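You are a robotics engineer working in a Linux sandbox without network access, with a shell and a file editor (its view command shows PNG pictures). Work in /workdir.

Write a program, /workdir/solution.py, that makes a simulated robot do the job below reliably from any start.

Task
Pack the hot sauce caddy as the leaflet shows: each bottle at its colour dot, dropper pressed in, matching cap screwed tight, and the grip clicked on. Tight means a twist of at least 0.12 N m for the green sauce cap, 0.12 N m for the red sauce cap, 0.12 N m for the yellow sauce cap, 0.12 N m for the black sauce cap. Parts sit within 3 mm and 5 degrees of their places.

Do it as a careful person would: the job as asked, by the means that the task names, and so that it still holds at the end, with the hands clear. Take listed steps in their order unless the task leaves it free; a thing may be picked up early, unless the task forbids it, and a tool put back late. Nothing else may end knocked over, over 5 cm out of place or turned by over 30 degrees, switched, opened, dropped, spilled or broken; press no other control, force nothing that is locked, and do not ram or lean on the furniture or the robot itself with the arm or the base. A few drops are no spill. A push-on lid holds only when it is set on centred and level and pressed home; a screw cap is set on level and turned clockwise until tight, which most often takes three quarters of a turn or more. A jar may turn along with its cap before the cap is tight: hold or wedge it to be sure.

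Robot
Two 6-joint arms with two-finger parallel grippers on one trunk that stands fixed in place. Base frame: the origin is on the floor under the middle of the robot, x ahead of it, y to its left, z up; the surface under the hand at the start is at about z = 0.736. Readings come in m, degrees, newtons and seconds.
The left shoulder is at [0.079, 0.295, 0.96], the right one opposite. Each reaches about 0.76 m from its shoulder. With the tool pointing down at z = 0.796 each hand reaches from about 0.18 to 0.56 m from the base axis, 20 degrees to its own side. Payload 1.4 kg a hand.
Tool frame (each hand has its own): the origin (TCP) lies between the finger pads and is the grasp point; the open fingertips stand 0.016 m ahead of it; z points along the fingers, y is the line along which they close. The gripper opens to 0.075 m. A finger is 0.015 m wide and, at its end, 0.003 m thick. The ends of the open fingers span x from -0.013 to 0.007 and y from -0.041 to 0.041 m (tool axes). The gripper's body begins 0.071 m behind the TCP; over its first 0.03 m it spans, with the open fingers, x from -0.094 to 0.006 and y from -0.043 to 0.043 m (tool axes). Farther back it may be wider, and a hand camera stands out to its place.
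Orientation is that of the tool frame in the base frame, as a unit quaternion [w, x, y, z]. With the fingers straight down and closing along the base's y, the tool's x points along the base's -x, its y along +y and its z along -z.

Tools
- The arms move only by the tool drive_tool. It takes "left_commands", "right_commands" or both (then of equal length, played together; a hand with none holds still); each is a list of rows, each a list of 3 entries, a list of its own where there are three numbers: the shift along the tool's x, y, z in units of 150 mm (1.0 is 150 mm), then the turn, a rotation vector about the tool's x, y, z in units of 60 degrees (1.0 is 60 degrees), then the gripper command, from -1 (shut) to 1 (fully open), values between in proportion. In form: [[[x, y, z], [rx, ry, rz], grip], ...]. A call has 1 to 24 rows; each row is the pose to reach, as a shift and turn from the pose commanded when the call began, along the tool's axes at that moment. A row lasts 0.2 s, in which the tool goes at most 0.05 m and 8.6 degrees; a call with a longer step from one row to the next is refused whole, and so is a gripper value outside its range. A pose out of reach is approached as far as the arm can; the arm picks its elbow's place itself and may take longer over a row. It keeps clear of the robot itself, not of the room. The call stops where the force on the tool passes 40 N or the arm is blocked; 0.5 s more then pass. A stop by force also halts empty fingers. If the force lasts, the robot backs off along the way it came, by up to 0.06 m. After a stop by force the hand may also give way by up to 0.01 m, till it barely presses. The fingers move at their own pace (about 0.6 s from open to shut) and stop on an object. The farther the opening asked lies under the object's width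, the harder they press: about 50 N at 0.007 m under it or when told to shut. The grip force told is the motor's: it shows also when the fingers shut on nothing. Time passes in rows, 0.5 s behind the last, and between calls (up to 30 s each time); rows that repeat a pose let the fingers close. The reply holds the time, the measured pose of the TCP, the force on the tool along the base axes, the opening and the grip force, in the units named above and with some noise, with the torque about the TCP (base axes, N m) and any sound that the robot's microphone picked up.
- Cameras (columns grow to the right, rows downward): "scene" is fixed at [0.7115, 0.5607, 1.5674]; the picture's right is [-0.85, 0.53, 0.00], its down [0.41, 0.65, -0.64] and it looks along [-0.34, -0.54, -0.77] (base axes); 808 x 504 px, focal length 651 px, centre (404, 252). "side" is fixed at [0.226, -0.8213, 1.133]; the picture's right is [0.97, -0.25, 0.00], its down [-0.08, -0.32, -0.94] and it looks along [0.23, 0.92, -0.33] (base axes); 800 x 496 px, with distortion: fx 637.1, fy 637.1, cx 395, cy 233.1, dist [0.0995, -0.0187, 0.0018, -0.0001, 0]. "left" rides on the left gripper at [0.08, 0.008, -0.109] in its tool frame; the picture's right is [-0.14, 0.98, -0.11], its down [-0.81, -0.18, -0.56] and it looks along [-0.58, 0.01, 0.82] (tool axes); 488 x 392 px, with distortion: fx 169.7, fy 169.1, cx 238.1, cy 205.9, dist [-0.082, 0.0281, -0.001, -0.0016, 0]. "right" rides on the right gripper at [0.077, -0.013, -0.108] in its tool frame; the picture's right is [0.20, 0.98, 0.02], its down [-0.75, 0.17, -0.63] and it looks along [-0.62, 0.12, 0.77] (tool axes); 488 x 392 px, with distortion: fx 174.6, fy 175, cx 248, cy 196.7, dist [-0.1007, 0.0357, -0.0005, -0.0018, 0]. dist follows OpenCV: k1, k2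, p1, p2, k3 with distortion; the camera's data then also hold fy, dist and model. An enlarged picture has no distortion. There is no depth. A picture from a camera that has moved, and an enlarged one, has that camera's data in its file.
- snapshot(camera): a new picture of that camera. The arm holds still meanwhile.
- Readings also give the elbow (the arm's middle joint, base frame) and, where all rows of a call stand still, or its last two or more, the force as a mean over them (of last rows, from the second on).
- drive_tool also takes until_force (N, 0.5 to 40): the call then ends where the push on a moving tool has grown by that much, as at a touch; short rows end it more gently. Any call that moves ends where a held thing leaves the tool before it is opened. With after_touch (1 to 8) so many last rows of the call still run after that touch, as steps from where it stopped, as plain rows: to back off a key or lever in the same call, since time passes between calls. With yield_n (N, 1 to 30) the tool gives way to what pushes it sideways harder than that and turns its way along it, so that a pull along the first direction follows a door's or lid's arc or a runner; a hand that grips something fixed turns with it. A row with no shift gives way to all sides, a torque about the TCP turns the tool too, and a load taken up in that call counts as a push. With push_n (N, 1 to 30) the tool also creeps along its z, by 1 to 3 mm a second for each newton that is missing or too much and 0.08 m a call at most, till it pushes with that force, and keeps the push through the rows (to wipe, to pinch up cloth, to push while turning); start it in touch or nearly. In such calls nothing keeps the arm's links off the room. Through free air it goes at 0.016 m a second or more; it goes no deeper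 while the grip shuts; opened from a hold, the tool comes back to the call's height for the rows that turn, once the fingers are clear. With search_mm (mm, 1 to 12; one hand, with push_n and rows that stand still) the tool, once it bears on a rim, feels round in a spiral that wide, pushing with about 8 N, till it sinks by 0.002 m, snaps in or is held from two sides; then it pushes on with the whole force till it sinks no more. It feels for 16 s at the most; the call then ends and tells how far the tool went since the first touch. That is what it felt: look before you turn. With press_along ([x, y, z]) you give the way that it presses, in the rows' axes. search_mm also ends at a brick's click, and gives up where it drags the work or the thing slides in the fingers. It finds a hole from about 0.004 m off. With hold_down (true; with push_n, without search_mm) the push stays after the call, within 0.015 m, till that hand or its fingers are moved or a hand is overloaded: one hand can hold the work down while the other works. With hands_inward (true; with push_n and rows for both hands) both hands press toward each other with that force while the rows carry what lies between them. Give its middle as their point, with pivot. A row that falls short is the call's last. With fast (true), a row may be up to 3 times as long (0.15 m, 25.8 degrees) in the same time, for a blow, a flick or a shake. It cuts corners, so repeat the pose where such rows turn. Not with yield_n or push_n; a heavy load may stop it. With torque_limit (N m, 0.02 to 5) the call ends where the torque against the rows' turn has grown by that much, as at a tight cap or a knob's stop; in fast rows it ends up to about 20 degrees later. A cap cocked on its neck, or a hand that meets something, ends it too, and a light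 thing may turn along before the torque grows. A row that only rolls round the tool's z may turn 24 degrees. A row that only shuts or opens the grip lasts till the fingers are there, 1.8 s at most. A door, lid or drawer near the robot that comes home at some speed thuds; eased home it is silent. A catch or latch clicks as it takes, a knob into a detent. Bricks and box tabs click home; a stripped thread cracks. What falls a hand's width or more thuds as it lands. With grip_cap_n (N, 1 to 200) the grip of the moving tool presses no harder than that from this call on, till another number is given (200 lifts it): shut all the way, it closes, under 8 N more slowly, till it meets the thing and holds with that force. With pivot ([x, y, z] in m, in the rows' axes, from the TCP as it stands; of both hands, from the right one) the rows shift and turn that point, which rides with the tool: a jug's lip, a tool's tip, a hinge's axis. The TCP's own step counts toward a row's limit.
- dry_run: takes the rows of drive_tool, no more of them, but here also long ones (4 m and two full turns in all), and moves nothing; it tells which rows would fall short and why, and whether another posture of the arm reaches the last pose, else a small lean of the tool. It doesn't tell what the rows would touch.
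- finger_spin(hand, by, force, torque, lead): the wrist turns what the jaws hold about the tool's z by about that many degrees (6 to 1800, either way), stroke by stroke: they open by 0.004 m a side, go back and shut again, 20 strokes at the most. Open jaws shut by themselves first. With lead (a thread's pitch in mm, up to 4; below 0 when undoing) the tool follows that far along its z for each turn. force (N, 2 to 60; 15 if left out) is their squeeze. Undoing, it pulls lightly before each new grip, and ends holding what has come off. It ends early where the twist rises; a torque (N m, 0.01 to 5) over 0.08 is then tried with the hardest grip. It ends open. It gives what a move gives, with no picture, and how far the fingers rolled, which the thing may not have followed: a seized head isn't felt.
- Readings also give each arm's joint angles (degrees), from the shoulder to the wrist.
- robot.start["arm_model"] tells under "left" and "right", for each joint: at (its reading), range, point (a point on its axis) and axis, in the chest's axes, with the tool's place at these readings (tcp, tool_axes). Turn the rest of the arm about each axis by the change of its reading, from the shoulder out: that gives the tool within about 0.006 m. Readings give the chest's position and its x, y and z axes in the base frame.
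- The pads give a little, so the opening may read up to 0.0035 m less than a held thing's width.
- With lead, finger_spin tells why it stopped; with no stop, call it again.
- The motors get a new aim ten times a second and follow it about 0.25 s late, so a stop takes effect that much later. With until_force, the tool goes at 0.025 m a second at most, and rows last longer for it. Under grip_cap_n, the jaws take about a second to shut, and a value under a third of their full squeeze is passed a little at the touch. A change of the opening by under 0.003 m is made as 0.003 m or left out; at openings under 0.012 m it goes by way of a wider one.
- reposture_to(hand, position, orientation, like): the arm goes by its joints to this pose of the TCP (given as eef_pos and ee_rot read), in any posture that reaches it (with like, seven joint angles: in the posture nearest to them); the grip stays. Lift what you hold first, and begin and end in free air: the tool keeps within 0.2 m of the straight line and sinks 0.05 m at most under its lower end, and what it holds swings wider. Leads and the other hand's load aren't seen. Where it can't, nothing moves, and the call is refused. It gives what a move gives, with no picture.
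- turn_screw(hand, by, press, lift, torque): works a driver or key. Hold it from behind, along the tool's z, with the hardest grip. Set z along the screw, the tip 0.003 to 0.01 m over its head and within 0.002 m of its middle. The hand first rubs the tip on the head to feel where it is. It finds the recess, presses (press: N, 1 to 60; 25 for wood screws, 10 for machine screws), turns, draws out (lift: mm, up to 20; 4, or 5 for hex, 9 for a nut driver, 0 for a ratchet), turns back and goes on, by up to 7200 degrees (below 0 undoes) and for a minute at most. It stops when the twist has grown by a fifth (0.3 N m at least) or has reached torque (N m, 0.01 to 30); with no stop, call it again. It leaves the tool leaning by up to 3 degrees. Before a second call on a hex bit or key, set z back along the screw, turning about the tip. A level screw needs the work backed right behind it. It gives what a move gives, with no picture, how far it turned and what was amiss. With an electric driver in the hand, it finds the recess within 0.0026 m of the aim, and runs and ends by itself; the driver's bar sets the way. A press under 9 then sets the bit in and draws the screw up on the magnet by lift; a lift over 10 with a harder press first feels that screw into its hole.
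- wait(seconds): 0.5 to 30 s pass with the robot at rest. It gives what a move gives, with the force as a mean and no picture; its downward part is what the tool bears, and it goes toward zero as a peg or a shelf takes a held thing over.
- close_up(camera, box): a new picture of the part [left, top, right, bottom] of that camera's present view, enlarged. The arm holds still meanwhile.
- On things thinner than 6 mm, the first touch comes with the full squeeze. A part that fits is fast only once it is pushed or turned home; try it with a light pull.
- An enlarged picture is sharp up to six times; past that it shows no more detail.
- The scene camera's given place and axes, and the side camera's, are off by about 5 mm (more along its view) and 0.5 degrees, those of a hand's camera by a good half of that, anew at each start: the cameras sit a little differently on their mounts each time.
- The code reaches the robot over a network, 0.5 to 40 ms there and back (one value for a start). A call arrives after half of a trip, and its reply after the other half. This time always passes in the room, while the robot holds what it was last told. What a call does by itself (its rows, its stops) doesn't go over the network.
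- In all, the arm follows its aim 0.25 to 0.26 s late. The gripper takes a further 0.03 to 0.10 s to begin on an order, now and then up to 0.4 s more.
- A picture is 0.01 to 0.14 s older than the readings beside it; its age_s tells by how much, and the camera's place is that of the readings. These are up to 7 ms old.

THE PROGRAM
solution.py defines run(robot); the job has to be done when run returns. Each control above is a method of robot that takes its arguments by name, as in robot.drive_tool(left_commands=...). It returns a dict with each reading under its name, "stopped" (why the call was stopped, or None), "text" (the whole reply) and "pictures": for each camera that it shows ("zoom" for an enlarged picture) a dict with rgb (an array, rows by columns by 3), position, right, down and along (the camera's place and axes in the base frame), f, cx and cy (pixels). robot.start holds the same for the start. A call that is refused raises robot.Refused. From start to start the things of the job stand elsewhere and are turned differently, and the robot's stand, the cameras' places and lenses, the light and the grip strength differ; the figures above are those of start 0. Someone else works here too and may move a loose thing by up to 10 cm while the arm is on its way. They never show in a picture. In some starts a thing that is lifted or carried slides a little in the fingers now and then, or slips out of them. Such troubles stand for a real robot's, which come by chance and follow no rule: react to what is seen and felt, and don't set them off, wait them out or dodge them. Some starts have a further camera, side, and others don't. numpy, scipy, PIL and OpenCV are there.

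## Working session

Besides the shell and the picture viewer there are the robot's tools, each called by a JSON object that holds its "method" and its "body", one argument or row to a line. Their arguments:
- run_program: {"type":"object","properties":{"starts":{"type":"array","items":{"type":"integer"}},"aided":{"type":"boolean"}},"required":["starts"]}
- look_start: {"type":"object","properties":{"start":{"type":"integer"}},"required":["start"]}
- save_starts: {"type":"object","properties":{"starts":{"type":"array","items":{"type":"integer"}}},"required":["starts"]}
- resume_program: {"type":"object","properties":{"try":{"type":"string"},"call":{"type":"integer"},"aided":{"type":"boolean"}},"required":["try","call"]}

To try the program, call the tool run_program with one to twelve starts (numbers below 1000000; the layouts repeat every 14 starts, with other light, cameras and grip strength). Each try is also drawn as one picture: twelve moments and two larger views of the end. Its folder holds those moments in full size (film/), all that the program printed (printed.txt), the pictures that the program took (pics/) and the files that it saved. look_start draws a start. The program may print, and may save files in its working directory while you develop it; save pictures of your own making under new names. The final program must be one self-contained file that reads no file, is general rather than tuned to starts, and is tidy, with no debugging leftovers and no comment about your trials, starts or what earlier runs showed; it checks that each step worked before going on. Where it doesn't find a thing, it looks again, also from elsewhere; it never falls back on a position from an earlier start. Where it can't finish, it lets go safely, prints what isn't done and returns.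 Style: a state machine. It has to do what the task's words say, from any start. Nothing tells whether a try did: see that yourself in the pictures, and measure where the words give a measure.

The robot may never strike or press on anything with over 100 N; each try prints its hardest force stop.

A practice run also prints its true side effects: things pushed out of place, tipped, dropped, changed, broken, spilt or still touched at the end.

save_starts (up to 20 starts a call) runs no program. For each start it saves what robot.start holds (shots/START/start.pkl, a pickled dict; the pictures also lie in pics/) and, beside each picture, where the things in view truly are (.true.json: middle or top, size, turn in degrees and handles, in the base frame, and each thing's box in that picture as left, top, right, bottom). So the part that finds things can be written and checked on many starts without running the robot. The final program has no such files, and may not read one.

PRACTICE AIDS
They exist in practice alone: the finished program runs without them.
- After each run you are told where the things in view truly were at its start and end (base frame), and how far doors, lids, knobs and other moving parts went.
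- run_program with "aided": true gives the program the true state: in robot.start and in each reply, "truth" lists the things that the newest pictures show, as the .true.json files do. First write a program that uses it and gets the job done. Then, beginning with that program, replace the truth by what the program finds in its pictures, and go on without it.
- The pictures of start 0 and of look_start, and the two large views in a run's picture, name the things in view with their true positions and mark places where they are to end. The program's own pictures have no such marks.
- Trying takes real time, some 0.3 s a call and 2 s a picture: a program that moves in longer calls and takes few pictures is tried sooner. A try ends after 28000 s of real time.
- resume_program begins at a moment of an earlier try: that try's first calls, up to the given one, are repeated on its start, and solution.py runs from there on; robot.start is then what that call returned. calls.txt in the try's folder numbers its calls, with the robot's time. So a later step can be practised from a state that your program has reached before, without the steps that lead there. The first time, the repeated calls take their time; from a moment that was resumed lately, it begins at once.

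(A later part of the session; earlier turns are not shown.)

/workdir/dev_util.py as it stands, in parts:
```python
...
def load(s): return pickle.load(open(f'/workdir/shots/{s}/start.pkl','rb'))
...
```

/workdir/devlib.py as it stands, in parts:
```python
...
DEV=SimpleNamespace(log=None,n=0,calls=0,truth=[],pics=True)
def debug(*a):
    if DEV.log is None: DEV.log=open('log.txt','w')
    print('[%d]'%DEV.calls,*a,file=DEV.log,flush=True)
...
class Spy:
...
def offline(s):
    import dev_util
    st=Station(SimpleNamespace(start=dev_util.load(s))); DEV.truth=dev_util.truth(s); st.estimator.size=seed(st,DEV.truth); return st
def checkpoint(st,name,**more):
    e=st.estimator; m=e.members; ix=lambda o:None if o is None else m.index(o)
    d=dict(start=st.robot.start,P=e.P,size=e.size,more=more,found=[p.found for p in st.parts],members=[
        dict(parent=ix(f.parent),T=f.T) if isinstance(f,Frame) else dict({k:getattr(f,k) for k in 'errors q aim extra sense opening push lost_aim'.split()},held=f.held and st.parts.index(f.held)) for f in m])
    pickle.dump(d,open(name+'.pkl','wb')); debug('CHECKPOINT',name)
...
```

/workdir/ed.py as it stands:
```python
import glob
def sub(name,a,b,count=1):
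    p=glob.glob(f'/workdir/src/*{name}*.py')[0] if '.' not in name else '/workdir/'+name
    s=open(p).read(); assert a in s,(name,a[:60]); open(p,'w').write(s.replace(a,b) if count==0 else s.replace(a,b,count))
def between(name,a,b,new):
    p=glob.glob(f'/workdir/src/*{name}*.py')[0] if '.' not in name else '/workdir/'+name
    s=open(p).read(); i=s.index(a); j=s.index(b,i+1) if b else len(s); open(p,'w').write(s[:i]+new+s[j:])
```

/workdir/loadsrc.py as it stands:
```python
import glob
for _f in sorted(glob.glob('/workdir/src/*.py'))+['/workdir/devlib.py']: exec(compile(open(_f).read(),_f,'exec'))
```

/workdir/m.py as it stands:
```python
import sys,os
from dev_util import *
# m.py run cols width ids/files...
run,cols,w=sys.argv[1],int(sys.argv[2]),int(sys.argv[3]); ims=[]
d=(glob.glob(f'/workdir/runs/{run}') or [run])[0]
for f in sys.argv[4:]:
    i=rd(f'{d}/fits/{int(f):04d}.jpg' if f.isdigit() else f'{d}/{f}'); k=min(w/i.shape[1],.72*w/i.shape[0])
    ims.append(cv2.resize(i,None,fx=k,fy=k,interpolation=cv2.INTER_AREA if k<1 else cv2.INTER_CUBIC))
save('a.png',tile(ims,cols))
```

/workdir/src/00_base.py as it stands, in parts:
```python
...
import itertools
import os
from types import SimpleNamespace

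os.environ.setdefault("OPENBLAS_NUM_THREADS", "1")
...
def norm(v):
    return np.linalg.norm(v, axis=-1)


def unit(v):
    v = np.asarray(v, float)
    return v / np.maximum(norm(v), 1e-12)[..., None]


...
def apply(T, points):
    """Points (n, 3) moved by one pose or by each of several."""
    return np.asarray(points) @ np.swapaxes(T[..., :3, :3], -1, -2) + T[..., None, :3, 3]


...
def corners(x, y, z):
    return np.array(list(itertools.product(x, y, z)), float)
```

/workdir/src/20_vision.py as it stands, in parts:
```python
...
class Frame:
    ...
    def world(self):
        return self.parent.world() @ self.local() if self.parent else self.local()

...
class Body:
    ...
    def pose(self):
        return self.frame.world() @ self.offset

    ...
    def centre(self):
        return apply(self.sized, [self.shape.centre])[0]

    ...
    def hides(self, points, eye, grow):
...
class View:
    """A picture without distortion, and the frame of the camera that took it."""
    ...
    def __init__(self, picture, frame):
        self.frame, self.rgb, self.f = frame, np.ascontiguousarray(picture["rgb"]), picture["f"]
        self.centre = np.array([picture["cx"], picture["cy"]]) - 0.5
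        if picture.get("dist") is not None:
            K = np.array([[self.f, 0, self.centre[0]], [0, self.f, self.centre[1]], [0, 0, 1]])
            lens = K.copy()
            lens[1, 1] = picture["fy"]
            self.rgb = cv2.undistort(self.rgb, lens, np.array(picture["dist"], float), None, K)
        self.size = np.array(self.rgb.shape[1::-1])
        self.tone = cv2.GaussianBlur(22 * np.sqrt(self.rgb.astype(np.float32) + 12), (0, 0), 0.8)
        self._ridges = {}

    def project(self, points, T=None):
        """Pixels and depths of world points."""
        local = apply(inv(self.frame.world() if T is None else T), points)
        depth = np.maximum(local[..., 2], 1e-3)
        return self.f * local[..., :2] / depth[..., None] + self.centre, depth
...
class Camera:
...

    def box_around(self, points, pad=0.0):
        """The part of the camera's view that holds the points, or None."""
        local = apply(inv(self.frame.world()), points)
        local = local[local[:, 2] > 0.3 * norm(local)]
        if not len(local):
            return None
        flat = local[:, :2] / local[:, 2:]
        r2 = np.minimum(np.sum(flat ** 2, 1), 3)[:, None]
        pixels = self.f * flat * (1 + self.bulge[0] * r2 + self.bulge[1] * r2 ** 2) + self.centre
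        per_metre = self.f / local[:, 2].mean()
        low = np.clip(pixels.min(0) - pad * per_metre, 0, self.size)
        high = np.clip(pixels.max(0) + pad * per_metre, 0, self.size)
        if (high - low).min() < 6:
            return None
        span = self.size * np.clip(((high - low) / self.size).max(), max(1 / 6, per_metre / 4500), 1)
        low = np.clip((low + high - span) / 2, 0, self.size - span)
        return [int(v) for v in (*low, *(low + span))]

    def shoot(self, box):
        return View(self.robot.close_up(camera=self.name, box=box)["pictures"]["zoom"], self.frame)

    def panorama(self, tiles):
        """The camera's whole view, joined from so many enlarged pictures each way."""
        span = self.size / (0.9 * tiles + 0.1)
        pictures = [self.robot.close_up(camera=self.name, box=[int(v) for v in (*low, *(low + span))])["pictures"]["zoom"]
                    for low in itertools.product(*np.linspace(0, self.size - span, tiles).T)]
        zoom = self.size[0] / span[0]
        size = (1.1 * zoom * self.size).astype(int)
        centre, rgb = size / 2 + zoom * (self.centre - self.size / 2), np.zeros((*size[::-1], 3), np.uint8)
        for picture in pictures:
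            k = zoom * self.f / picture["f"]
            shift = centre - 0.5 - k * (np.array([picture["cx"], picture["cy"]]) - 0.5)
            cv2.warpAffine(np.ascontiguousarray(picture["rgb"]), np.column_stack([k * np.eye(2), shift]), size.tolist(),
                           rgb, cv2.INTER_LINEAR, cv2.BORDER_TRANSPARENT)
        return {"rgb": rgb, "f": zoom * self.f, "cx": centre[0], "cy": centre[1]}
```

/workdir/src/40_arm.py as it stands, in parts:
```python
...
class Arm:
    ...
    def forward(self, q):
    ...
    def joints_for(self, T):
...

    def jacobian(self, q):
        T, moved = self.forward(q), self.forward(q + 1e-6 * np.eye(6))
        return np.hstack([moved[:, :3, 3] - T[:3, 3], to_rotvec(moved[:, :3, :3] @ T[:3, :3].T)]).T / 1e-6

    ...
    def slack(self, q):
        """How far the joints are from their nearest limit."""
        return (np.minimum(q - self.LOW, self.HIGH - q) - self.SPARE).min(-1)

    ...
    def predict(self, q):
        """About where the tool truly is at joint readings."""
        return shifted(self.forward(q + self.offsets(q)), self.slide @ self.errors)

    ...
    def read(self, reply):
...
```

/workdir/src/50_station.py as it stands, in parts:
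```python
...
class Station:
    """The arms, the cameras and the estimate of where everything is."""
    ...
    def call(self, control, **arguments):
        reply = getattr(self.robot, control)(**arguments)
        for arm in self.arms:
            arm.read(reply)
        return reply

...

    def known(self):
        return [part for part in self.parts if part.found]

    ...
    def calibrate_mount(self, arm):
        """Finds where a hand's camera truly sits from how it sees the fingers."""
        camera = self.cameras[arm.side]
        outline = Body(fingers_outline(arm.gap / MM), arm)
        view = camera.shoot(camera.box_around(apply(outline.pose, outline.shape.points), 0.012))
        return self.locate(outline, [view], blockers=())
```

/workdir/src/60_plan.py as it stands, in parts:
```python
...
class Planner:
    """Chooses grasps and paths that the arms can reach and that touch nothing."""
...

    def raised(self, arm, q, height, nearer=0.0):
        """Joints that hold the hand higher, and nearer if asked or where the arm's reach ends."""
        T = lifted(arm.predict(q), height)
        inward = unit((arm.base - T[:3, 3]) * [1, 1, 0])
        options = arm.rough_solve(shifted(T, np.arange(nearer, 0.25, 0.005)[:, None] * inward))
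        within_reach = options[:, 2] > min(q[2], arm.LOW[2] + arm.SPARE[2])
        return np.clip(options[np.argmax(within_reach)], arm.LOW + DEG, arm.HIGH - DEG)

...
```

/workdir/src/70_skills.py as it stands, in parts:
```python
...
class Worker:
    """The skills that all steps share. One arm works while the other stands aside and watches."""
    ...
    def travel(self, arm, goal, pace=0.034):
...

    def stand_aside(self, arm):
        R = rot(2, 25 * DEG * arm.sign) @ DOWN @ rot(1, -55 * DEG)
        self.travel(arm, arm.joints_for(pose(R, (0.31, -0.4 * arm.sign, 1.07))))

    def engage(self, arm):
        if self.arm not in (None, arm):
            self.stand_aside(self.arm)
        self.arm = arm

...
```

{"method": "run_program", "body": {
  "starts": [0,7],
  "aided": true
}}

```text
start 0: the program ran to its end; ended at 22 s after 159 calls; force stops 0; side effects: none; picture: runs/027_start0/film.png
truly, at the start (base frame, m): sauce caddy middle [0.558, 0.03, 0.762], turned -17.0 degrees; low divider middle [0.569, -0.2, 0.767], turned 104.0 degrees; tall divider middle [0.617, -0.18, 0.829], turned 103.0 degrees; green sauce bottle middle [0.445, 0.283, 0.811], turned 23.0 degrees; red sauce bottle middle [0.43, 0.204, 0.811], turned 142.0 degrees; yellow sauce bottle middle [0.557, 0.163, 0.811], turned -61.0 degrees; black sauce bottle middle [0.575, 0.261, 0.811], turned 97.0 degrees; caddy grip middle [0.489, -0.159, 0.756], turned -138.0 degrees; dropper insert middle [0.422, -0.325, 0.744], turned -19.0 degrees; green sauce cap middle [0.352, 0.278, 0.76], turned -94.0 degrees; dropper insert middle [0.383, -0.286, 0.744], turned -66.0 degrees; red sauce cap middle [0.381, 0.375, 0.75], turned -63.0 degrees; dropper insert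 middle [0.552, -0.295, 0.753], turned -171.0 degrees; yellow sauce cap middle [0.368, 0.182, 0.76], turned -41.0 degrees; dropper insert middle [0.599, -0.323, 0.744], turned 120.0 degrees; black sauce cap middle [0.338, 0.138, 0.76], turned -128.0 degrees
truly, at the end (base frame, m): sauce caddy middle [0.558, 0.03, 0.762], turned -17.0 degrees; low divider middle [0.569, -0.2, 0.767], turned 104.0 degrees; tall divider middle [0.617, -0.18, 0.829], turned 103.0 degrees; green sauce bottle middle [0.445, 0.283, 0.811], turned 23.0 degrees; red sauce bottle middle [0.43, 0.204, 0.811], turned 142.0 degrees; yellow sauce bottle middle [0.557, 0.163, 0.811], turned -61.0 degrees; black sauce bottle middle [0.575, 0.261, 0.811], turned 97.0 degrees; caddy grip middle [0.489, -0.159, 0.756], turned -138.0 degrees; dropper insert middle [0.422, -0.325, 0.744], turned -19.0 degrees; green sauce cap middle [0.352, 0.278, 0.76], turned -94.0 degrees; dropper insert middle [0.383, -0.286, 0.744], turned -66.0 degrees; red sauce cap middle [0.381, 0.375, 0.75], turned -63.0 degrees; dropper insert middle [0.552, -0.295, 0.753], turned -171.0 degrees; yellow sauce cap middle [0.368, 0.182, 0.76], turned -41.0 degrees; dropper insert middle [0.599, -0.323, 0.744], turned 120.0 degrees; black sauce cap middle [0.338, 0.138, 0.76], turned -128.0 degrees

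start 7: the program ran to its end; ended at 15 s after 158 calls; force stops 0; side effects: none; picture: runs/027_start7/film.png
truly, at the start (base frame, m): sauce caddy middle [0.487, -0.014, 0.777], turned 140.0 degrees; low divider middle [0.504, -0.229, 0.783], turned 94.0 degrees; tall divider middle [0.575, -0.224, 0.849], turned 94.0 degrees; green sauce bottle middle [0.446, 0.288, 0.829], turned 132.0 degrees; red sauce bottle middle [0.469, 0.149, 0.829], turned 14.0 degrees; yellow sauce bottle middle [0.684, 0.357, 0.769], turned -83.0 degrees; black sauce bottle middle [0.587, 0.204, 0.829], turned 88.0 degrees; caddy grip middle [0.428, -0.177, 0.772], turned 42.0 degrees; dropper insert middle [0.367, -0.163, 0.771], turned -134.0 degrees; green sauce cap middle [0.383, 0.126, 0.774], turned -92.0 degrees; dropper insert middle [0.445, -0.331, 0.768], turned -32.0 degrees; red sauce cap middle [0.402, 0.415, 0.765], turned 40.0 degrees; dropper insert middle [0.543, -0.325, 0.768], turned 31.0 degrees; yellow sauce cap middle [0.353, 0.196, 0.774], turned 7.0 degrees; dropper insert middle [0.362, -0.239, 0.768], turned -174.0 degrees; black sauce cap middle [0.328, 0.233, 0.774], turned -90.0 degrees
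truly, at the end (base frame, m): sauce caddy middle [0.487, -0.014, 0.777], turned 140.0 degrees; low divider middle [0.504, -0.229, 0.783], turned 94.0 degrees; tall divider middle [0.575, -0.224, 0.849], turned 94.0 degrees; green sauce bottle middle [0.446, 0.288, 0.829], turned 132.0 degrees; red sauce bottle middle [0.469, 0.149, 0.829], turned 14.0 degrees; yellow sauce bottle middle [0.684, 0.357, 0.769], turned -83.0 degrees; black sauce bottle middle [0.587, 0.204, 0.829], turned 88.0 degrees; caddy grip middle [0.428, -0.177, 0.772], turned 42.0 degrees; dropper insert middle [0.367, -0.163, 0.771], turned -134.0 degrees; green sauce cap middle [0.383, 0.126, 0.774], turned -92.0 degrees; dropper insert middle [0.445, -0.331, 0.768], turned -32.0 degrees; red sauce cap middle [0.402, 0.415, 0.765], turned 40.0 degrees; dropper insert middle [0.543, -0.325, 0.768], turned 31.0 degrees; yellow sauce cap middle [0.353, 0.196, 0.774], turned 7.0 degrees; dropper insert middle [0.362, -0.239, 0.768], turned -174.0 degrees; black sauce cap middle [0.328, 0.233, 0.774], turned -90.0 degrees
```

```bash
cd /workdir; python3 m.py 027_start7 2 900 pano_scene_0.jpg pano_side_0.jpg pano_left_0.jpg pano_right_0.jpg; ls -la runs/027_start7/*.jpg; python3 -c "
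import pickle;d=pickle.load(open('runs/027_start7/survey.pkl','rb'));print(d['panos'],[t['name'] for t in d['truth']])"
```

```text
-rw-r--r-- 1 agent agent  583922 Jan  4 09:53 runs/027_start7/pano_left_0.jpg
-rw-r--r-- 1 agent agent 1952749 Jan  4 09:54 runs/027_start7/pano_left_1.jpg
-rw-r--r-- 1 agent agent  443360 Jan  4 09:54 runs/027_start7/pano_right_0.jpg
-rw-r--r-- 1 agent agent 1470422 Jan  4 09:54 runs/027_start7/pano_right_1.jpg
-rw-r--r-- 1 agent agent  455032 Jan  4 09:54 runs/027_start7/pano_scene_0.jpg
-rw-r--r-- 1 agent agent 2120803 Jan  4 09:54 runs/027_start7/pano_scene_1.jpg
-rw-r--r-- 1 agent agent  423976 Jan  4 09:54 runs/027_start7/pano_side_0.jpg
-rw-r--r-- 1 agent agent 1919926 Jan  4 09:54 runs/027_start7/pano_side_1.jpg
{('left', False): {'f': np.float64(481.0400000000001), 'cx': np.float64(758.5), 'cy': np.float64(616.66)}, ('left', True): {'f': np.float64(944.9000000000001), 'cx': np.float64(1489.75), 'cy': np.float64(1211.35)}, ('right', False): {'f': np.float64(488.88000000000005), 'cx': np.float64(716.5), 'cy': np.float64(595.1)}, ('right', True): {'f': np.float64(960.3), 'cx': np.float64(1407.25), 'cy': np.float64(1169.0)}, ('scene', False): {'f': np.float64(1315.56), 'cx': np.float64(844.0), 'cy': np.float64(526.5)}, ('scene', True): {'f': np.float64(3185.0399999999995), 'cx': np.float64(2044.0), 'cy': np.float64(1275.0)}, ('side', False): {'f': np.float64(1267.3000000000002), 'cx': np.float64(846.07), 'cy': np.float64(527.88)}, ('side', True): {'f': np.float64(3068.2), 'cx': np.float64(2047.88), 'cy': np.float64(1278.4199999999998)}} ['sauce caddy', 'low divider', 'tall divider', 'green sauce bottle', 'red sauce bottle', 'yellow sauce bottle', 'black sauce bottle', 'caddy grip', 'dropper insert', 'green sauce cap', 'dropper insert',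 'red sauce cap', 'dropper insert', 'yellow sauce cap', 'dropper insert', 'black sauce cap']
```

View /workdir/tmp/a.png

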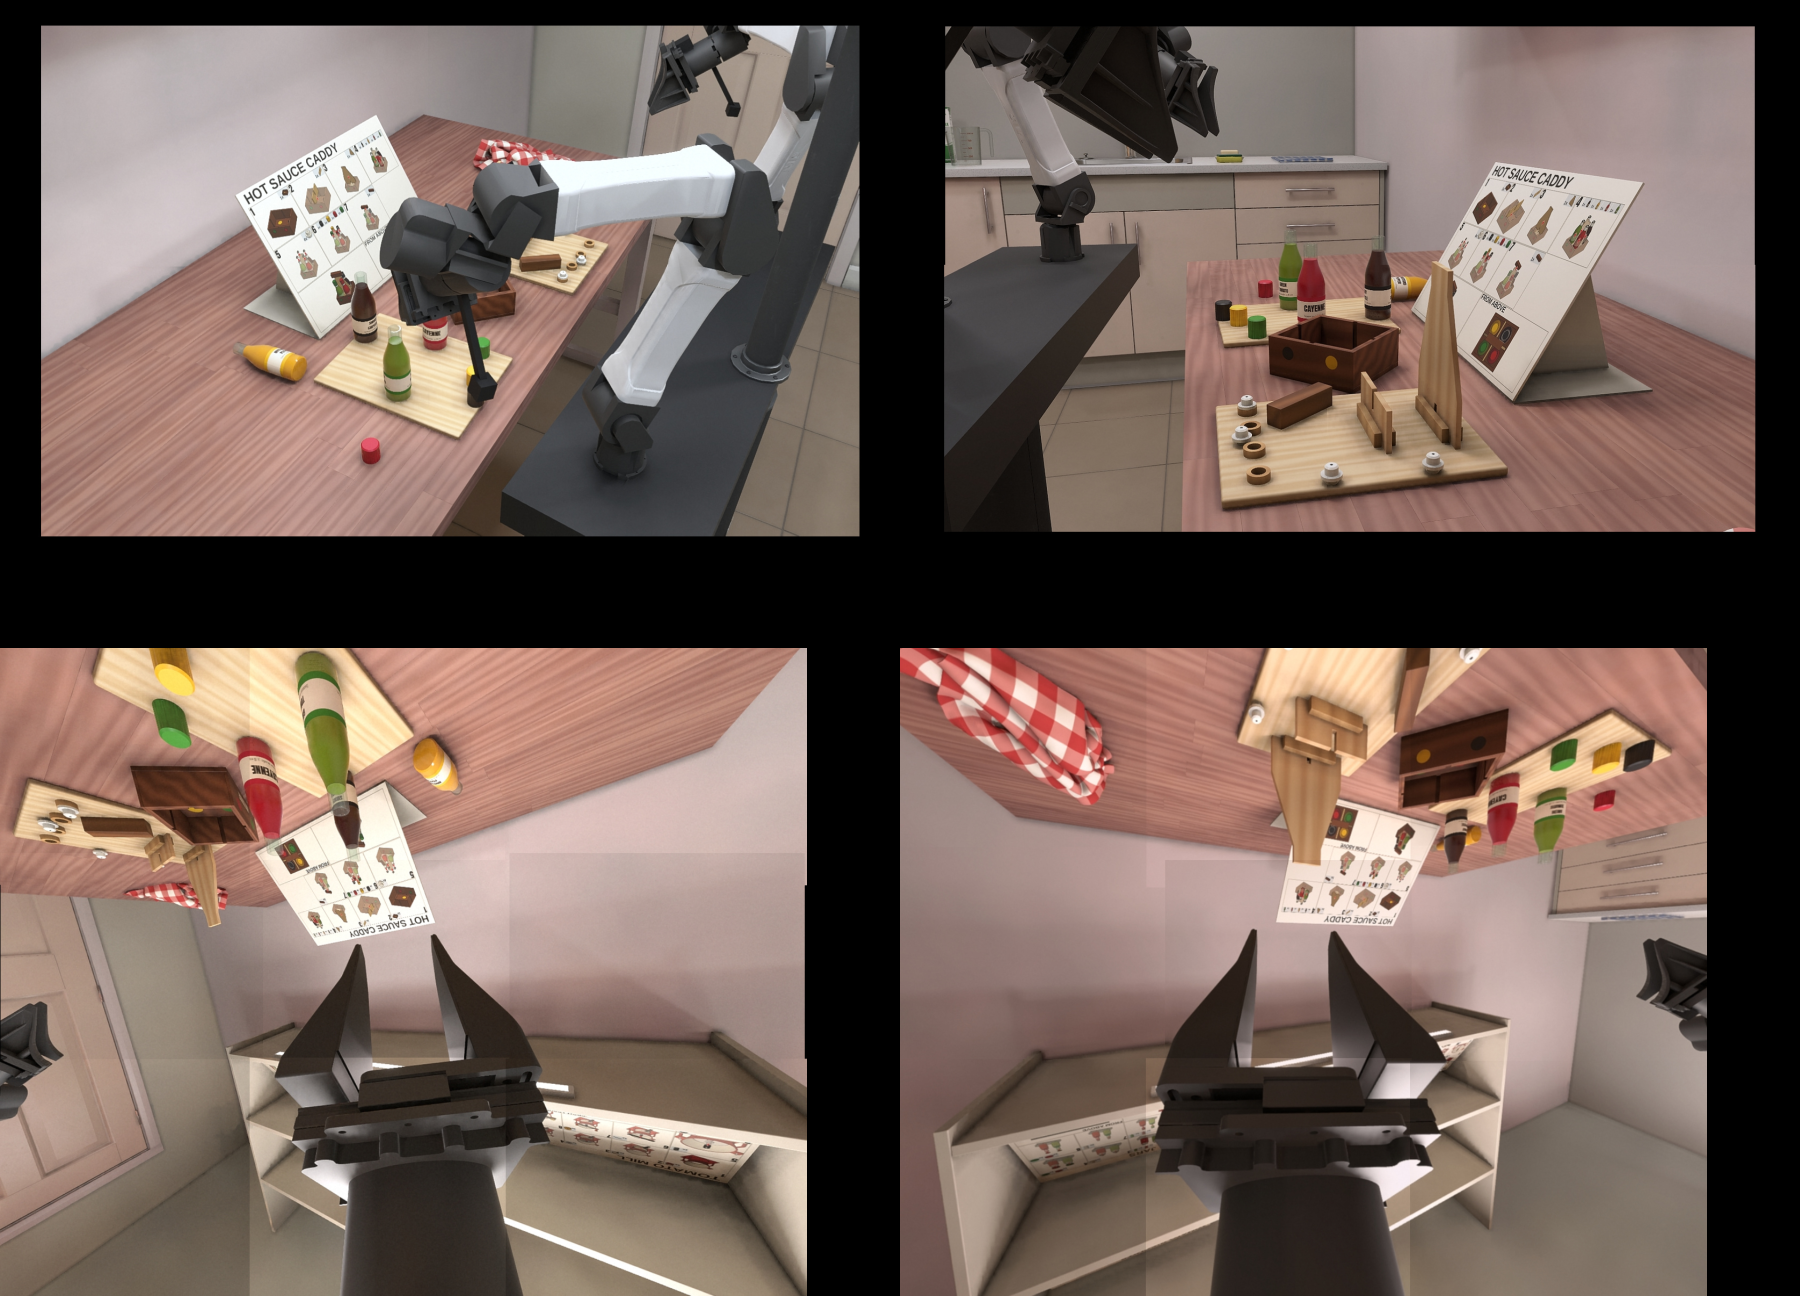

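```bash
cd /workdir && cat > tmp/t.py <<'EOF'
from dev_util import *
np.set_printoptions(precision=2,suppress=True)
for s in range(0,28):
    p=load(s)['pictures']; print(s,np.array(p['scene']['position']),int(p['scene']['f']),np.array(p['side']['position']) if 'side' in p else None)
print([s for s in range(54) if 'side' not in load(s)['pictures']])
EOF
python3 tmp/t.py
```

```text
0 [0.71 0.56 1.57] 650 [ 0.23 -0.82  1.13]
1 [0.57 0.66 1.42] 575 [ 0.27 -0.86  1.23]
2 [0.61 0.63 1.39] 624 [0.02 0.74 1.08]
3 [ 0.63 -0.66  1.5 ] 557 [0.03 0.84 1.2 ]
4 [0.04 0.69 1.35] 644 [ 0.14 -1.17  1.22]
5 [ 0.64 -0.57  1.59] 516 [0.1  0.83 1.19]
6 [ 0.79 -0.66  1.88] 692 [-0.22  1.02  1.31]
7 [-0.11  0.95  1.6 ] 692 [ 0.38 -0.9   1.09]
8 [ 0.19 -0.81  1.37] 556 [0.16 0.7  1.19]
9 [ 0.41 -0.53  1.66] 592 [-0.15  1.11  1.11]
10 [ 0.15 -0.41  1.67] 489 [-0.02  0.87  1.28]
11 [ 0.74 -0.47  1.55] 526 [-0.01 -0.76  1.19]
12 [0.67 0.58 1.46] 617 [ 0.16 -0.84  1.17]
13 [0.75 0.58 1.56] 556 [0.19 0.9  1.11]
14 [0.5  0.76 1.35] 553 [ 0.37 -0.87  1.08]
15 [ 0.38 -0.78  1.42] 568 [0.5  0.9  1.25]
16 [0.74 0.48 1.5 ] 682 [0.26 0.8  1.08]
17 [ 0.46 -0.53  1.66] 546 [ 0.29 -0.87  1.07]
18 [0.64 0.61 1.49] 599 [ 0.23 -0.83  1.14]
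19 [ 0.65 -0.65  1.51] 521 [0.27 0.88 1.18]
20 [ 0.76 -0.53  1.52] 551 [-0.06  1.13  1.21]
21 [ 0.67 -0.73  1.46] 557 [0.07 0.84 1.07]
22 [ 0.1  -0.73  1.44] 567 [0.27 0.72 1.18]
23 [ 0.64 -0.57  1.59] 602 [0.23 0.86 1.16]
24 [ 0.75 -0.42  1.62] 631 [-0.36  1.05  1.37]
25 [ 0.54 -0.56  1.58] 508 [0.16 0.87 1.07]
26 [ 0.62 -0.52  1.62] 557 [-0.06 -0.76  1.09]
27 [ 0.25 -0.5   1.66] 563 [0.08 0.82 1.24]
[]
```

```bash
cd /workdir && cat > tmp/e.py <<'EOF'
from ed import *
between('vision','    def box_around','        per_metre','''    def pixels(self, local):
        """Where points in the camera's axes show in its plain picture."""
        flat = local[..., :2] / np.maximum(local[..., 2:], 1e-6)
        r2 = np.minimum(np.sum(flat ** 2, -1), 3)[..., None]
        return self.f * flat * (1 + self.bulge[0] * r2 + self.bulge[1] * r2 ** 2) + self.centre

    def box_around(self, points, pad=0.0):
        """The part of the camera's view that holds the points, or None."""
        local = apply(inv(self.frame.world()), points)
        local = local[local[:, 2] > 0.3 * norm(local)]
        if not len(local):
            return None
        pixels = self.pixels(local)
''')
between('vision','    def panorama',None,'''    def panorama(self, points):
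        """One wide view of the points, joined from enlarged pictures; None if the camera sees none of them."""
        tiles = 2 if self.f > 0.5 * self.size[0] else 4
        span, pixels = self.size / (0.9 * tiles + 0.1), self.pixels(apply(inv(self.frame.world()), points))
        views = [self.shoot([int(v) for v in (*low, *(low + span))])
                 for low in itertools.product(*np.linspace(0, self.size - span, tiles).T)
                 if ((pixels > low) & (pixels < low + span)).all(1).any()]
        if not views:
            return None
        f = self.f * self.size[0] / span[0]
        low = np.min([-view.centre * f / view.f for view in views], 0)
        size = (np.max([(view.size - view.centre) * f / view.f for view in views], 0) - low).astype(int)
        rgb = np.zeros((*size[::-1], 3), np.uint8)
        for view in views:
            M = np.column_stack([np.eye(2) * f / view.f, -view.centre * f / view.f - low])
            cv2.warpAffine(view.rgb, M, size.tolist(), rgb, cv2.INTER_LINEAR, cv2.BORDER_TRANSPARENT)
        return View({"rgb": rgb, "f": f, "cx": 0.5 - low[0], "cy": 0.5 - low[1]}, self.frame)
''')
sub('vision','''        self.tone = cv2.GaussianBlur(22 * np.sqrt(self.rgb.astype(np.float32) + 12), (0, 0), 0.8)
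        self._ridges = {}
''','''        self._ridges = {}

    @cached_property
    def tone(self):
        return cv2.GaussianBlur(22 * np.sqrt(self.rgb.astype(np.float32) + 12), (0, 0), 0.8)
''')
sub('base','import os\n','import os\nfrom functools import cached_property\n')
sub('arm','    def jacobian','''    def spine(self, q):
        """Points along the arm, from the shoulder to the fingers."""
        upper = rot(2, self.sign * q[..., 0]) @ rot(1, q[..., 1]) @ [0, 0, 0.27]
        hand = np.moveaxis(apply(self.forward(q), [-self.HAND * [1, 1, 1.5], -0.3 * self.HAND]), -2, 0)
        joints = [self.base + 0 * upper, self.base + upper, *hand]
        return np.concatenate([np.linspace(a, b, 5, axis=-2)[..., 1:, :] for a, b in zip(joints, joints[1:])], -2)

    def jacobian''')
sub('plan','    def raised','''    def vantage(self, arm, points, not_near=()):
        """Joints that keep an arm aside and out of the fixed cameras' sight, with its own camera on the points."""
        station, camera = self.station, self.station.cameras[arm.side]
        x, y, z, yaw, slant, roll = np.random.default_rng(0).uniform(
            (0.2, 0.3, 0.25, -0.8, 0, -0.5), (0.4, 0.53, 0.4, 1.2, 0.9, 1.6), (2500, 6)).T
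        q = arm.joints_for(pose(rot(2, yaw * arm.sign) @ DOWN @ rot(1, -slant) @ rot(2, -roll * arm.sign),
                                np.column_stack([x, -y * arm.sign, z + station.level])))
        q = q[(arm.slack(q) > 2 * DEG) & (np.abs(arm.spine(q)[..., 1]).min(1) > 0.29)]
        mount = arm.mount.local()
        in_tool = apply(inv(arm.predict(q)), points)
        local = apply(inv(mount), in_tool)
        pixels = camera.pixels(local)
        seen = ((pixels > 15) & (pixels < camera.size - 15)).all(-1)
        for body in (*arm.fingers, arm.palm):
            eye, *ends = apply(inv(body.offset), np.vstack([mount[:3, 3], in_tool[seen]]))
            seen[seen] = ~body.shape.hides(np.array(ends), eye, 8 * MM)
        worth = (seen * np.minimum(0.4 / norm(local), 1) ** 2).mean(1)
        for fixed in station.fixed_cameras():
            eye = fixed.frame.world()[:3, 3]
            spine = arm.spine(q) - eye
            aside = np.sum(spine ** 2, -1)[..., None] - (spine @ unit(points - eye).T) ** 2
            worth -= (aside < 0.075 ** 2).any(1).mean(1)
        for eye in not_near:
            worth -= np.exp(-(norm(apply(arm.predict(q), [mount[:3, 3]])[:, 0] - eye) / 0.09) ** 2)
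        return q[worth.argmax()]

    def raised''')
sub('station','    def known','''    def fixed_cameras(self):
        return [camera for camera in self.cameras.values() if not camera.frame.parent]

    def workspace(self, step):
        """A grid on the part of the table that the hands can reach."""
        return corners(np.arange(0.24, 0.76, step), np.arange(-0.6, 0.65, step), (self.level,))

    def known''')
between('skills','    def stand_aside','    def engage','''    def stand_aside(self, arm):
        caddy = self.station.caddy
        points = apply(caddy.pose, corners((-0.07, 0, 0.07), (-0.07, 0, 0.07), (0.05, 0.12, 0.19)))
        self.travel(arm, self.planner.vantage(arm, points if caddy.found else self.station.workspace(0.1)))

''')
EOF
python3 tmp/e.py; cat > tmp/t.py <<'EOF'
exec(open('/workdir/loadsrc.py').read())
for s in (0,4,7,8,10,15):
    st=offline(s); p=Planner(st)
    for a in st.arms:
        t=time.time(); nn=[]; o=[]
        for k in range(2):
            q=p.vantage(a,st.workspace(.1),nn); T=a.predict(q)@a.mount.local(); nn.append(T[:3,3]); o+=[q/DEG,T[:3,3]*100]
        q=p.vantage(a,np.array([.39,0,st.level])+corners((-0.07, 0, 0.07), (-0.07, 0, 0.07), (0.05, 0.12, 0.19)));T=a.predict(q)@a.mount.local()
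        print(s,a.side[0],*[x.round().astype(int) for x in o+[q/DEG,T[:3,3]*100]],'%.1f'%(time.time()-t))
EOF
python3 tmp/t.py
```

```text
0 l [-10  -8 108  68  77 -23] [ 21  37 108] [-52  14  89  78  44 -85] [ 23  58 102] [ -8   1  98  61  74 -26] [ 28  37 107] 0.1
0 r [-2 -1 95 79 86 -6] [ 22 -33 112] [-41  10  74  81  61 -64] [ 25 -56 112] [ -9  -6  94  60  73 -22] [ 27 -37 111] 0.1
4 l [-12  -9  86  64  82 -65] [ 30  47 119] [ -4 -25  89  81  86 -11] [ 13  34 118] [ -8   1  97  62  74 -26] [ 27  38 107] 0.1
4 r [ -5 -19 113  60  85   4] [ 18 -30 108] [-23  21  67  82  77 -26] [ 29 -45 111] [ -9  -6  93  61  73 -22] [ 26 -37 111] 0.1
7 l [  5 -41 113  77  92  -9] [  8  33 112] [-15   2  66  84  86 -53] [ 26  46 121] [ -7  -3  75  73  76 -32] [ 27  38 118] 0.1
7 r [ -4 -11 104  74  89   2] [ 18 -31 111] [-26  14  83  70  65 -41] [ 29 -48 107] [ -8   1  94  65  74 -26] [ 28 -38 108] 0.1
8 l [-16   8  75  77  80 -54] [ 30  46 114] [  5 -41 115  75  92  -9] [  9  32 111] [ -9  -5  93  62  73 -22] [ 27  36 111] 0.1
8 r [  5 -41 115  75  92  -9] [  8 -33 111] [ -5   6  93  65  74 -33] [ 29 -38 107] [ -7  -4  78  71  76 -32] [ 27 -39 117] 0.1
10 l [ -7 -16 105  57  72 -39] [ 25  38 110] [  5 -41 114  76  92  -9] [  9  33 111] [ -8   1  95  64  74 -26] [ 27  37 108] 0.1
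10 r [  5 -41 114  76  92  -9] [  8 -33 111] [-56   1  92  81  60 -85] [ 15 -59 108] [ -8   1  95  64  74 -26] [ 27 -38 108] 0.1
15 l [-10  -7 107  69  77 -23] [ 21  37 108] [-52  14  87  80  44 -85] [ 23  59 102] [-2 -1 94 80 86 -6] [ 22  32 112] 0.1
15 r [  5 -41 115  75  92  -9] [  9 -33 111] [-41  -2  98  83  59 -77] [ 20 -51 107] [ -5 -16 112  74  91   0] [ 16 -32 109] 0.1
```

```bash
cd /workdir && python3 - <<'EOF'
from ed import *
sub('plan','q = q[(arm.slack(q) > 2 * DEG) & (np.abs','q = q[(arm.slack(q) > 2 * DEG) & (q[:, 1] > -18 * DEG) & (np.abs')
sub('vision','def panorama(self, points):','def panorama(self, points, tiles=0):')
sub('vision','tiles = 2 if','tiles = tiles or (2 if')
sub('vision','self.size[0] else 4','self.size[0] else 4)')
EOF
cat > solution.py <<'EOF'
exec(open('/workdir/loadsrc.py').read())
def run(robot):
  try:
    robot=Spy(robot); st=Station(robot); w=Worker(st); DEV.pics=False; eyes=[]
    for k in range(2):
        for a in st.arms:
            a.opening=.04; w.travel(a,w.planner.vantage(a,st.workspace(.1),eyes)); eyes.append(a.mount.world()[:3,3])
            if not k: st.calibrate_mount(a)
        st.call('wait',seconds=.5); checkpoint(st,'aside%d'%k); last={k:v for k,v in DEV.last.items() if k!='pictures'}; out={}
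        for n,c in st.cameras.items():
            for t in (0,)if k else ((0,6) if n in('left','right') else (0,5)):
                p=c.panorama(np.vstack([st.workspace(.04),st.workspace(.04)+.16*UP]),t); cv2.imwrite('pano%d_%s_%d.jpg'%(k,n,t>3),p.rgb[...,::-1],[1,96,cv2.IMWRITE_JPEG_SAMPLING_FACTOR,cv2.IMWRITE_JPEG_SAMPLING_FACTOR_444]); out[n,t>3]=dict(f=p.f,cx=p.centre[0]+.5,cy=p.centre[1]+.5)
        pickle.dump(dict(panos=out,last=last,truth=robot.start['truth']),open('survey%d.pkl'%k,'wb'))
  except Exception: debug(traceback.format_exc()); print(traceback.format_exc()[-100:])
EOF
cp solution.py tmp/sol_survey.py; rm -rf runs/027*
```

```text
(no output)
```

{"method": "run_program", "body": {
  "starts": [7],
  "aided": true
}}

```text
start 7: the program ran to its end; ended at 20 s after 149 calls; force stops 0; side effects: none; picture: runs/028_start7/film.png
truly, at the start (base frame, m): sauce caddy middle [0.487, -0.014, 0.777], turned 140.0 degrees; low divider middle [0.504, -0.229, 0.783], turned 94.0 degrees; tall divider middle [0.575, -0.224, 0.849], turned 94.0 degrees; green sauce bottle middle [0.446, 0.288, 0.829], turned 132.0 degrees; red sauce bottle middle [0.469, 0.149, 0.829], turned 14.0 degrees; yellow sauce bottle middle [0.684, 0.357, 0.769], turned -83.0 degrees; black sauce bottle middle [0.587, 0.204, 0.829], turned 88.0 degrees; caddy grip middle [0.428, -0.177, 0.772], turned 42.0 degrees; dropper insert middle [0.367, -0.163, 0.771], turned -134.0 degrees; green sauce cap middle [0.383, 0.126, 0.774], turned -92.0 degrees; dropper insert middle [0.445, -0.331, 0.768], turned -32.0 degrees; red sauce cap middle [0.402, 0.415, 0.765], turned 40.0 degrees; dropper insert middle [0.543, -0.325, 0.768], turned 31.0 degrees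; yellow sauce cap middle [0.353, 0.196, 0.774], turned 7.0 degrees; dropper insert middle [0.362, -0.239, 0.768], turned -174.0 degrees; black sauce cap middle [0.328, 0.233, 0.774], turned -90.0 degrees
truly, at the end (base frame, m): sauce caddy middle [0.487, -0.014, 0.777], turned 140.0 degrees; low divider middle [0.504, -0.229, 0.783], turned 94.0 degrees; tall divider middle [0.575, -0.224, 0.849], turned 94.0 degrees; green sauce bottle middle [0.446, 0.288, 0.829], turned 132.0 degrees; red sauce bottle middle [0.469, 0.149, 0.829], turned 14.0 degrees; yellow sauce bottle middle [0.684, 0.357, 0.769], turned -83.0 degrees; black sauce bottle middle [0.587, 0.204, 0.829], turned 88.0 degrees; caddy grip middle [0.428, -0.177, 0.772], turned 42.0 degrees; dropper insert middle [0.367, -0.163, 0.771], turned -134.0 degrees; green sauce cap middle [0.383, 0.126, 0.774], turned -92.0 degrees; dropper insert middle [0.445, -0.331, 0.768], turned -32.0 degrees; red sauce cap middle [0.402, 0.415, 0.765], turned 40.0 degrees; dropper insert middle [0.543, -0.325, 0.768], turned 31.0 degrees; yellow sauce cap middle [0.353, 0.196, 0.774], turned 7.0 degrees; dropper insert middle [0.362, -0.239, 0.768], turned -174.0 degrees; black sauce cap middle [0.328, 0.233, 0.774], turned -90.0 degrees
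```

```bash
cd /workdir; python3 m.py 028_start7 3 620 pano{0,1}_{scene,left,right}_0.jpg; wc -l runs/028_start7/calls.txt
```

```text
149 runs/028_start7/calls.txt
```

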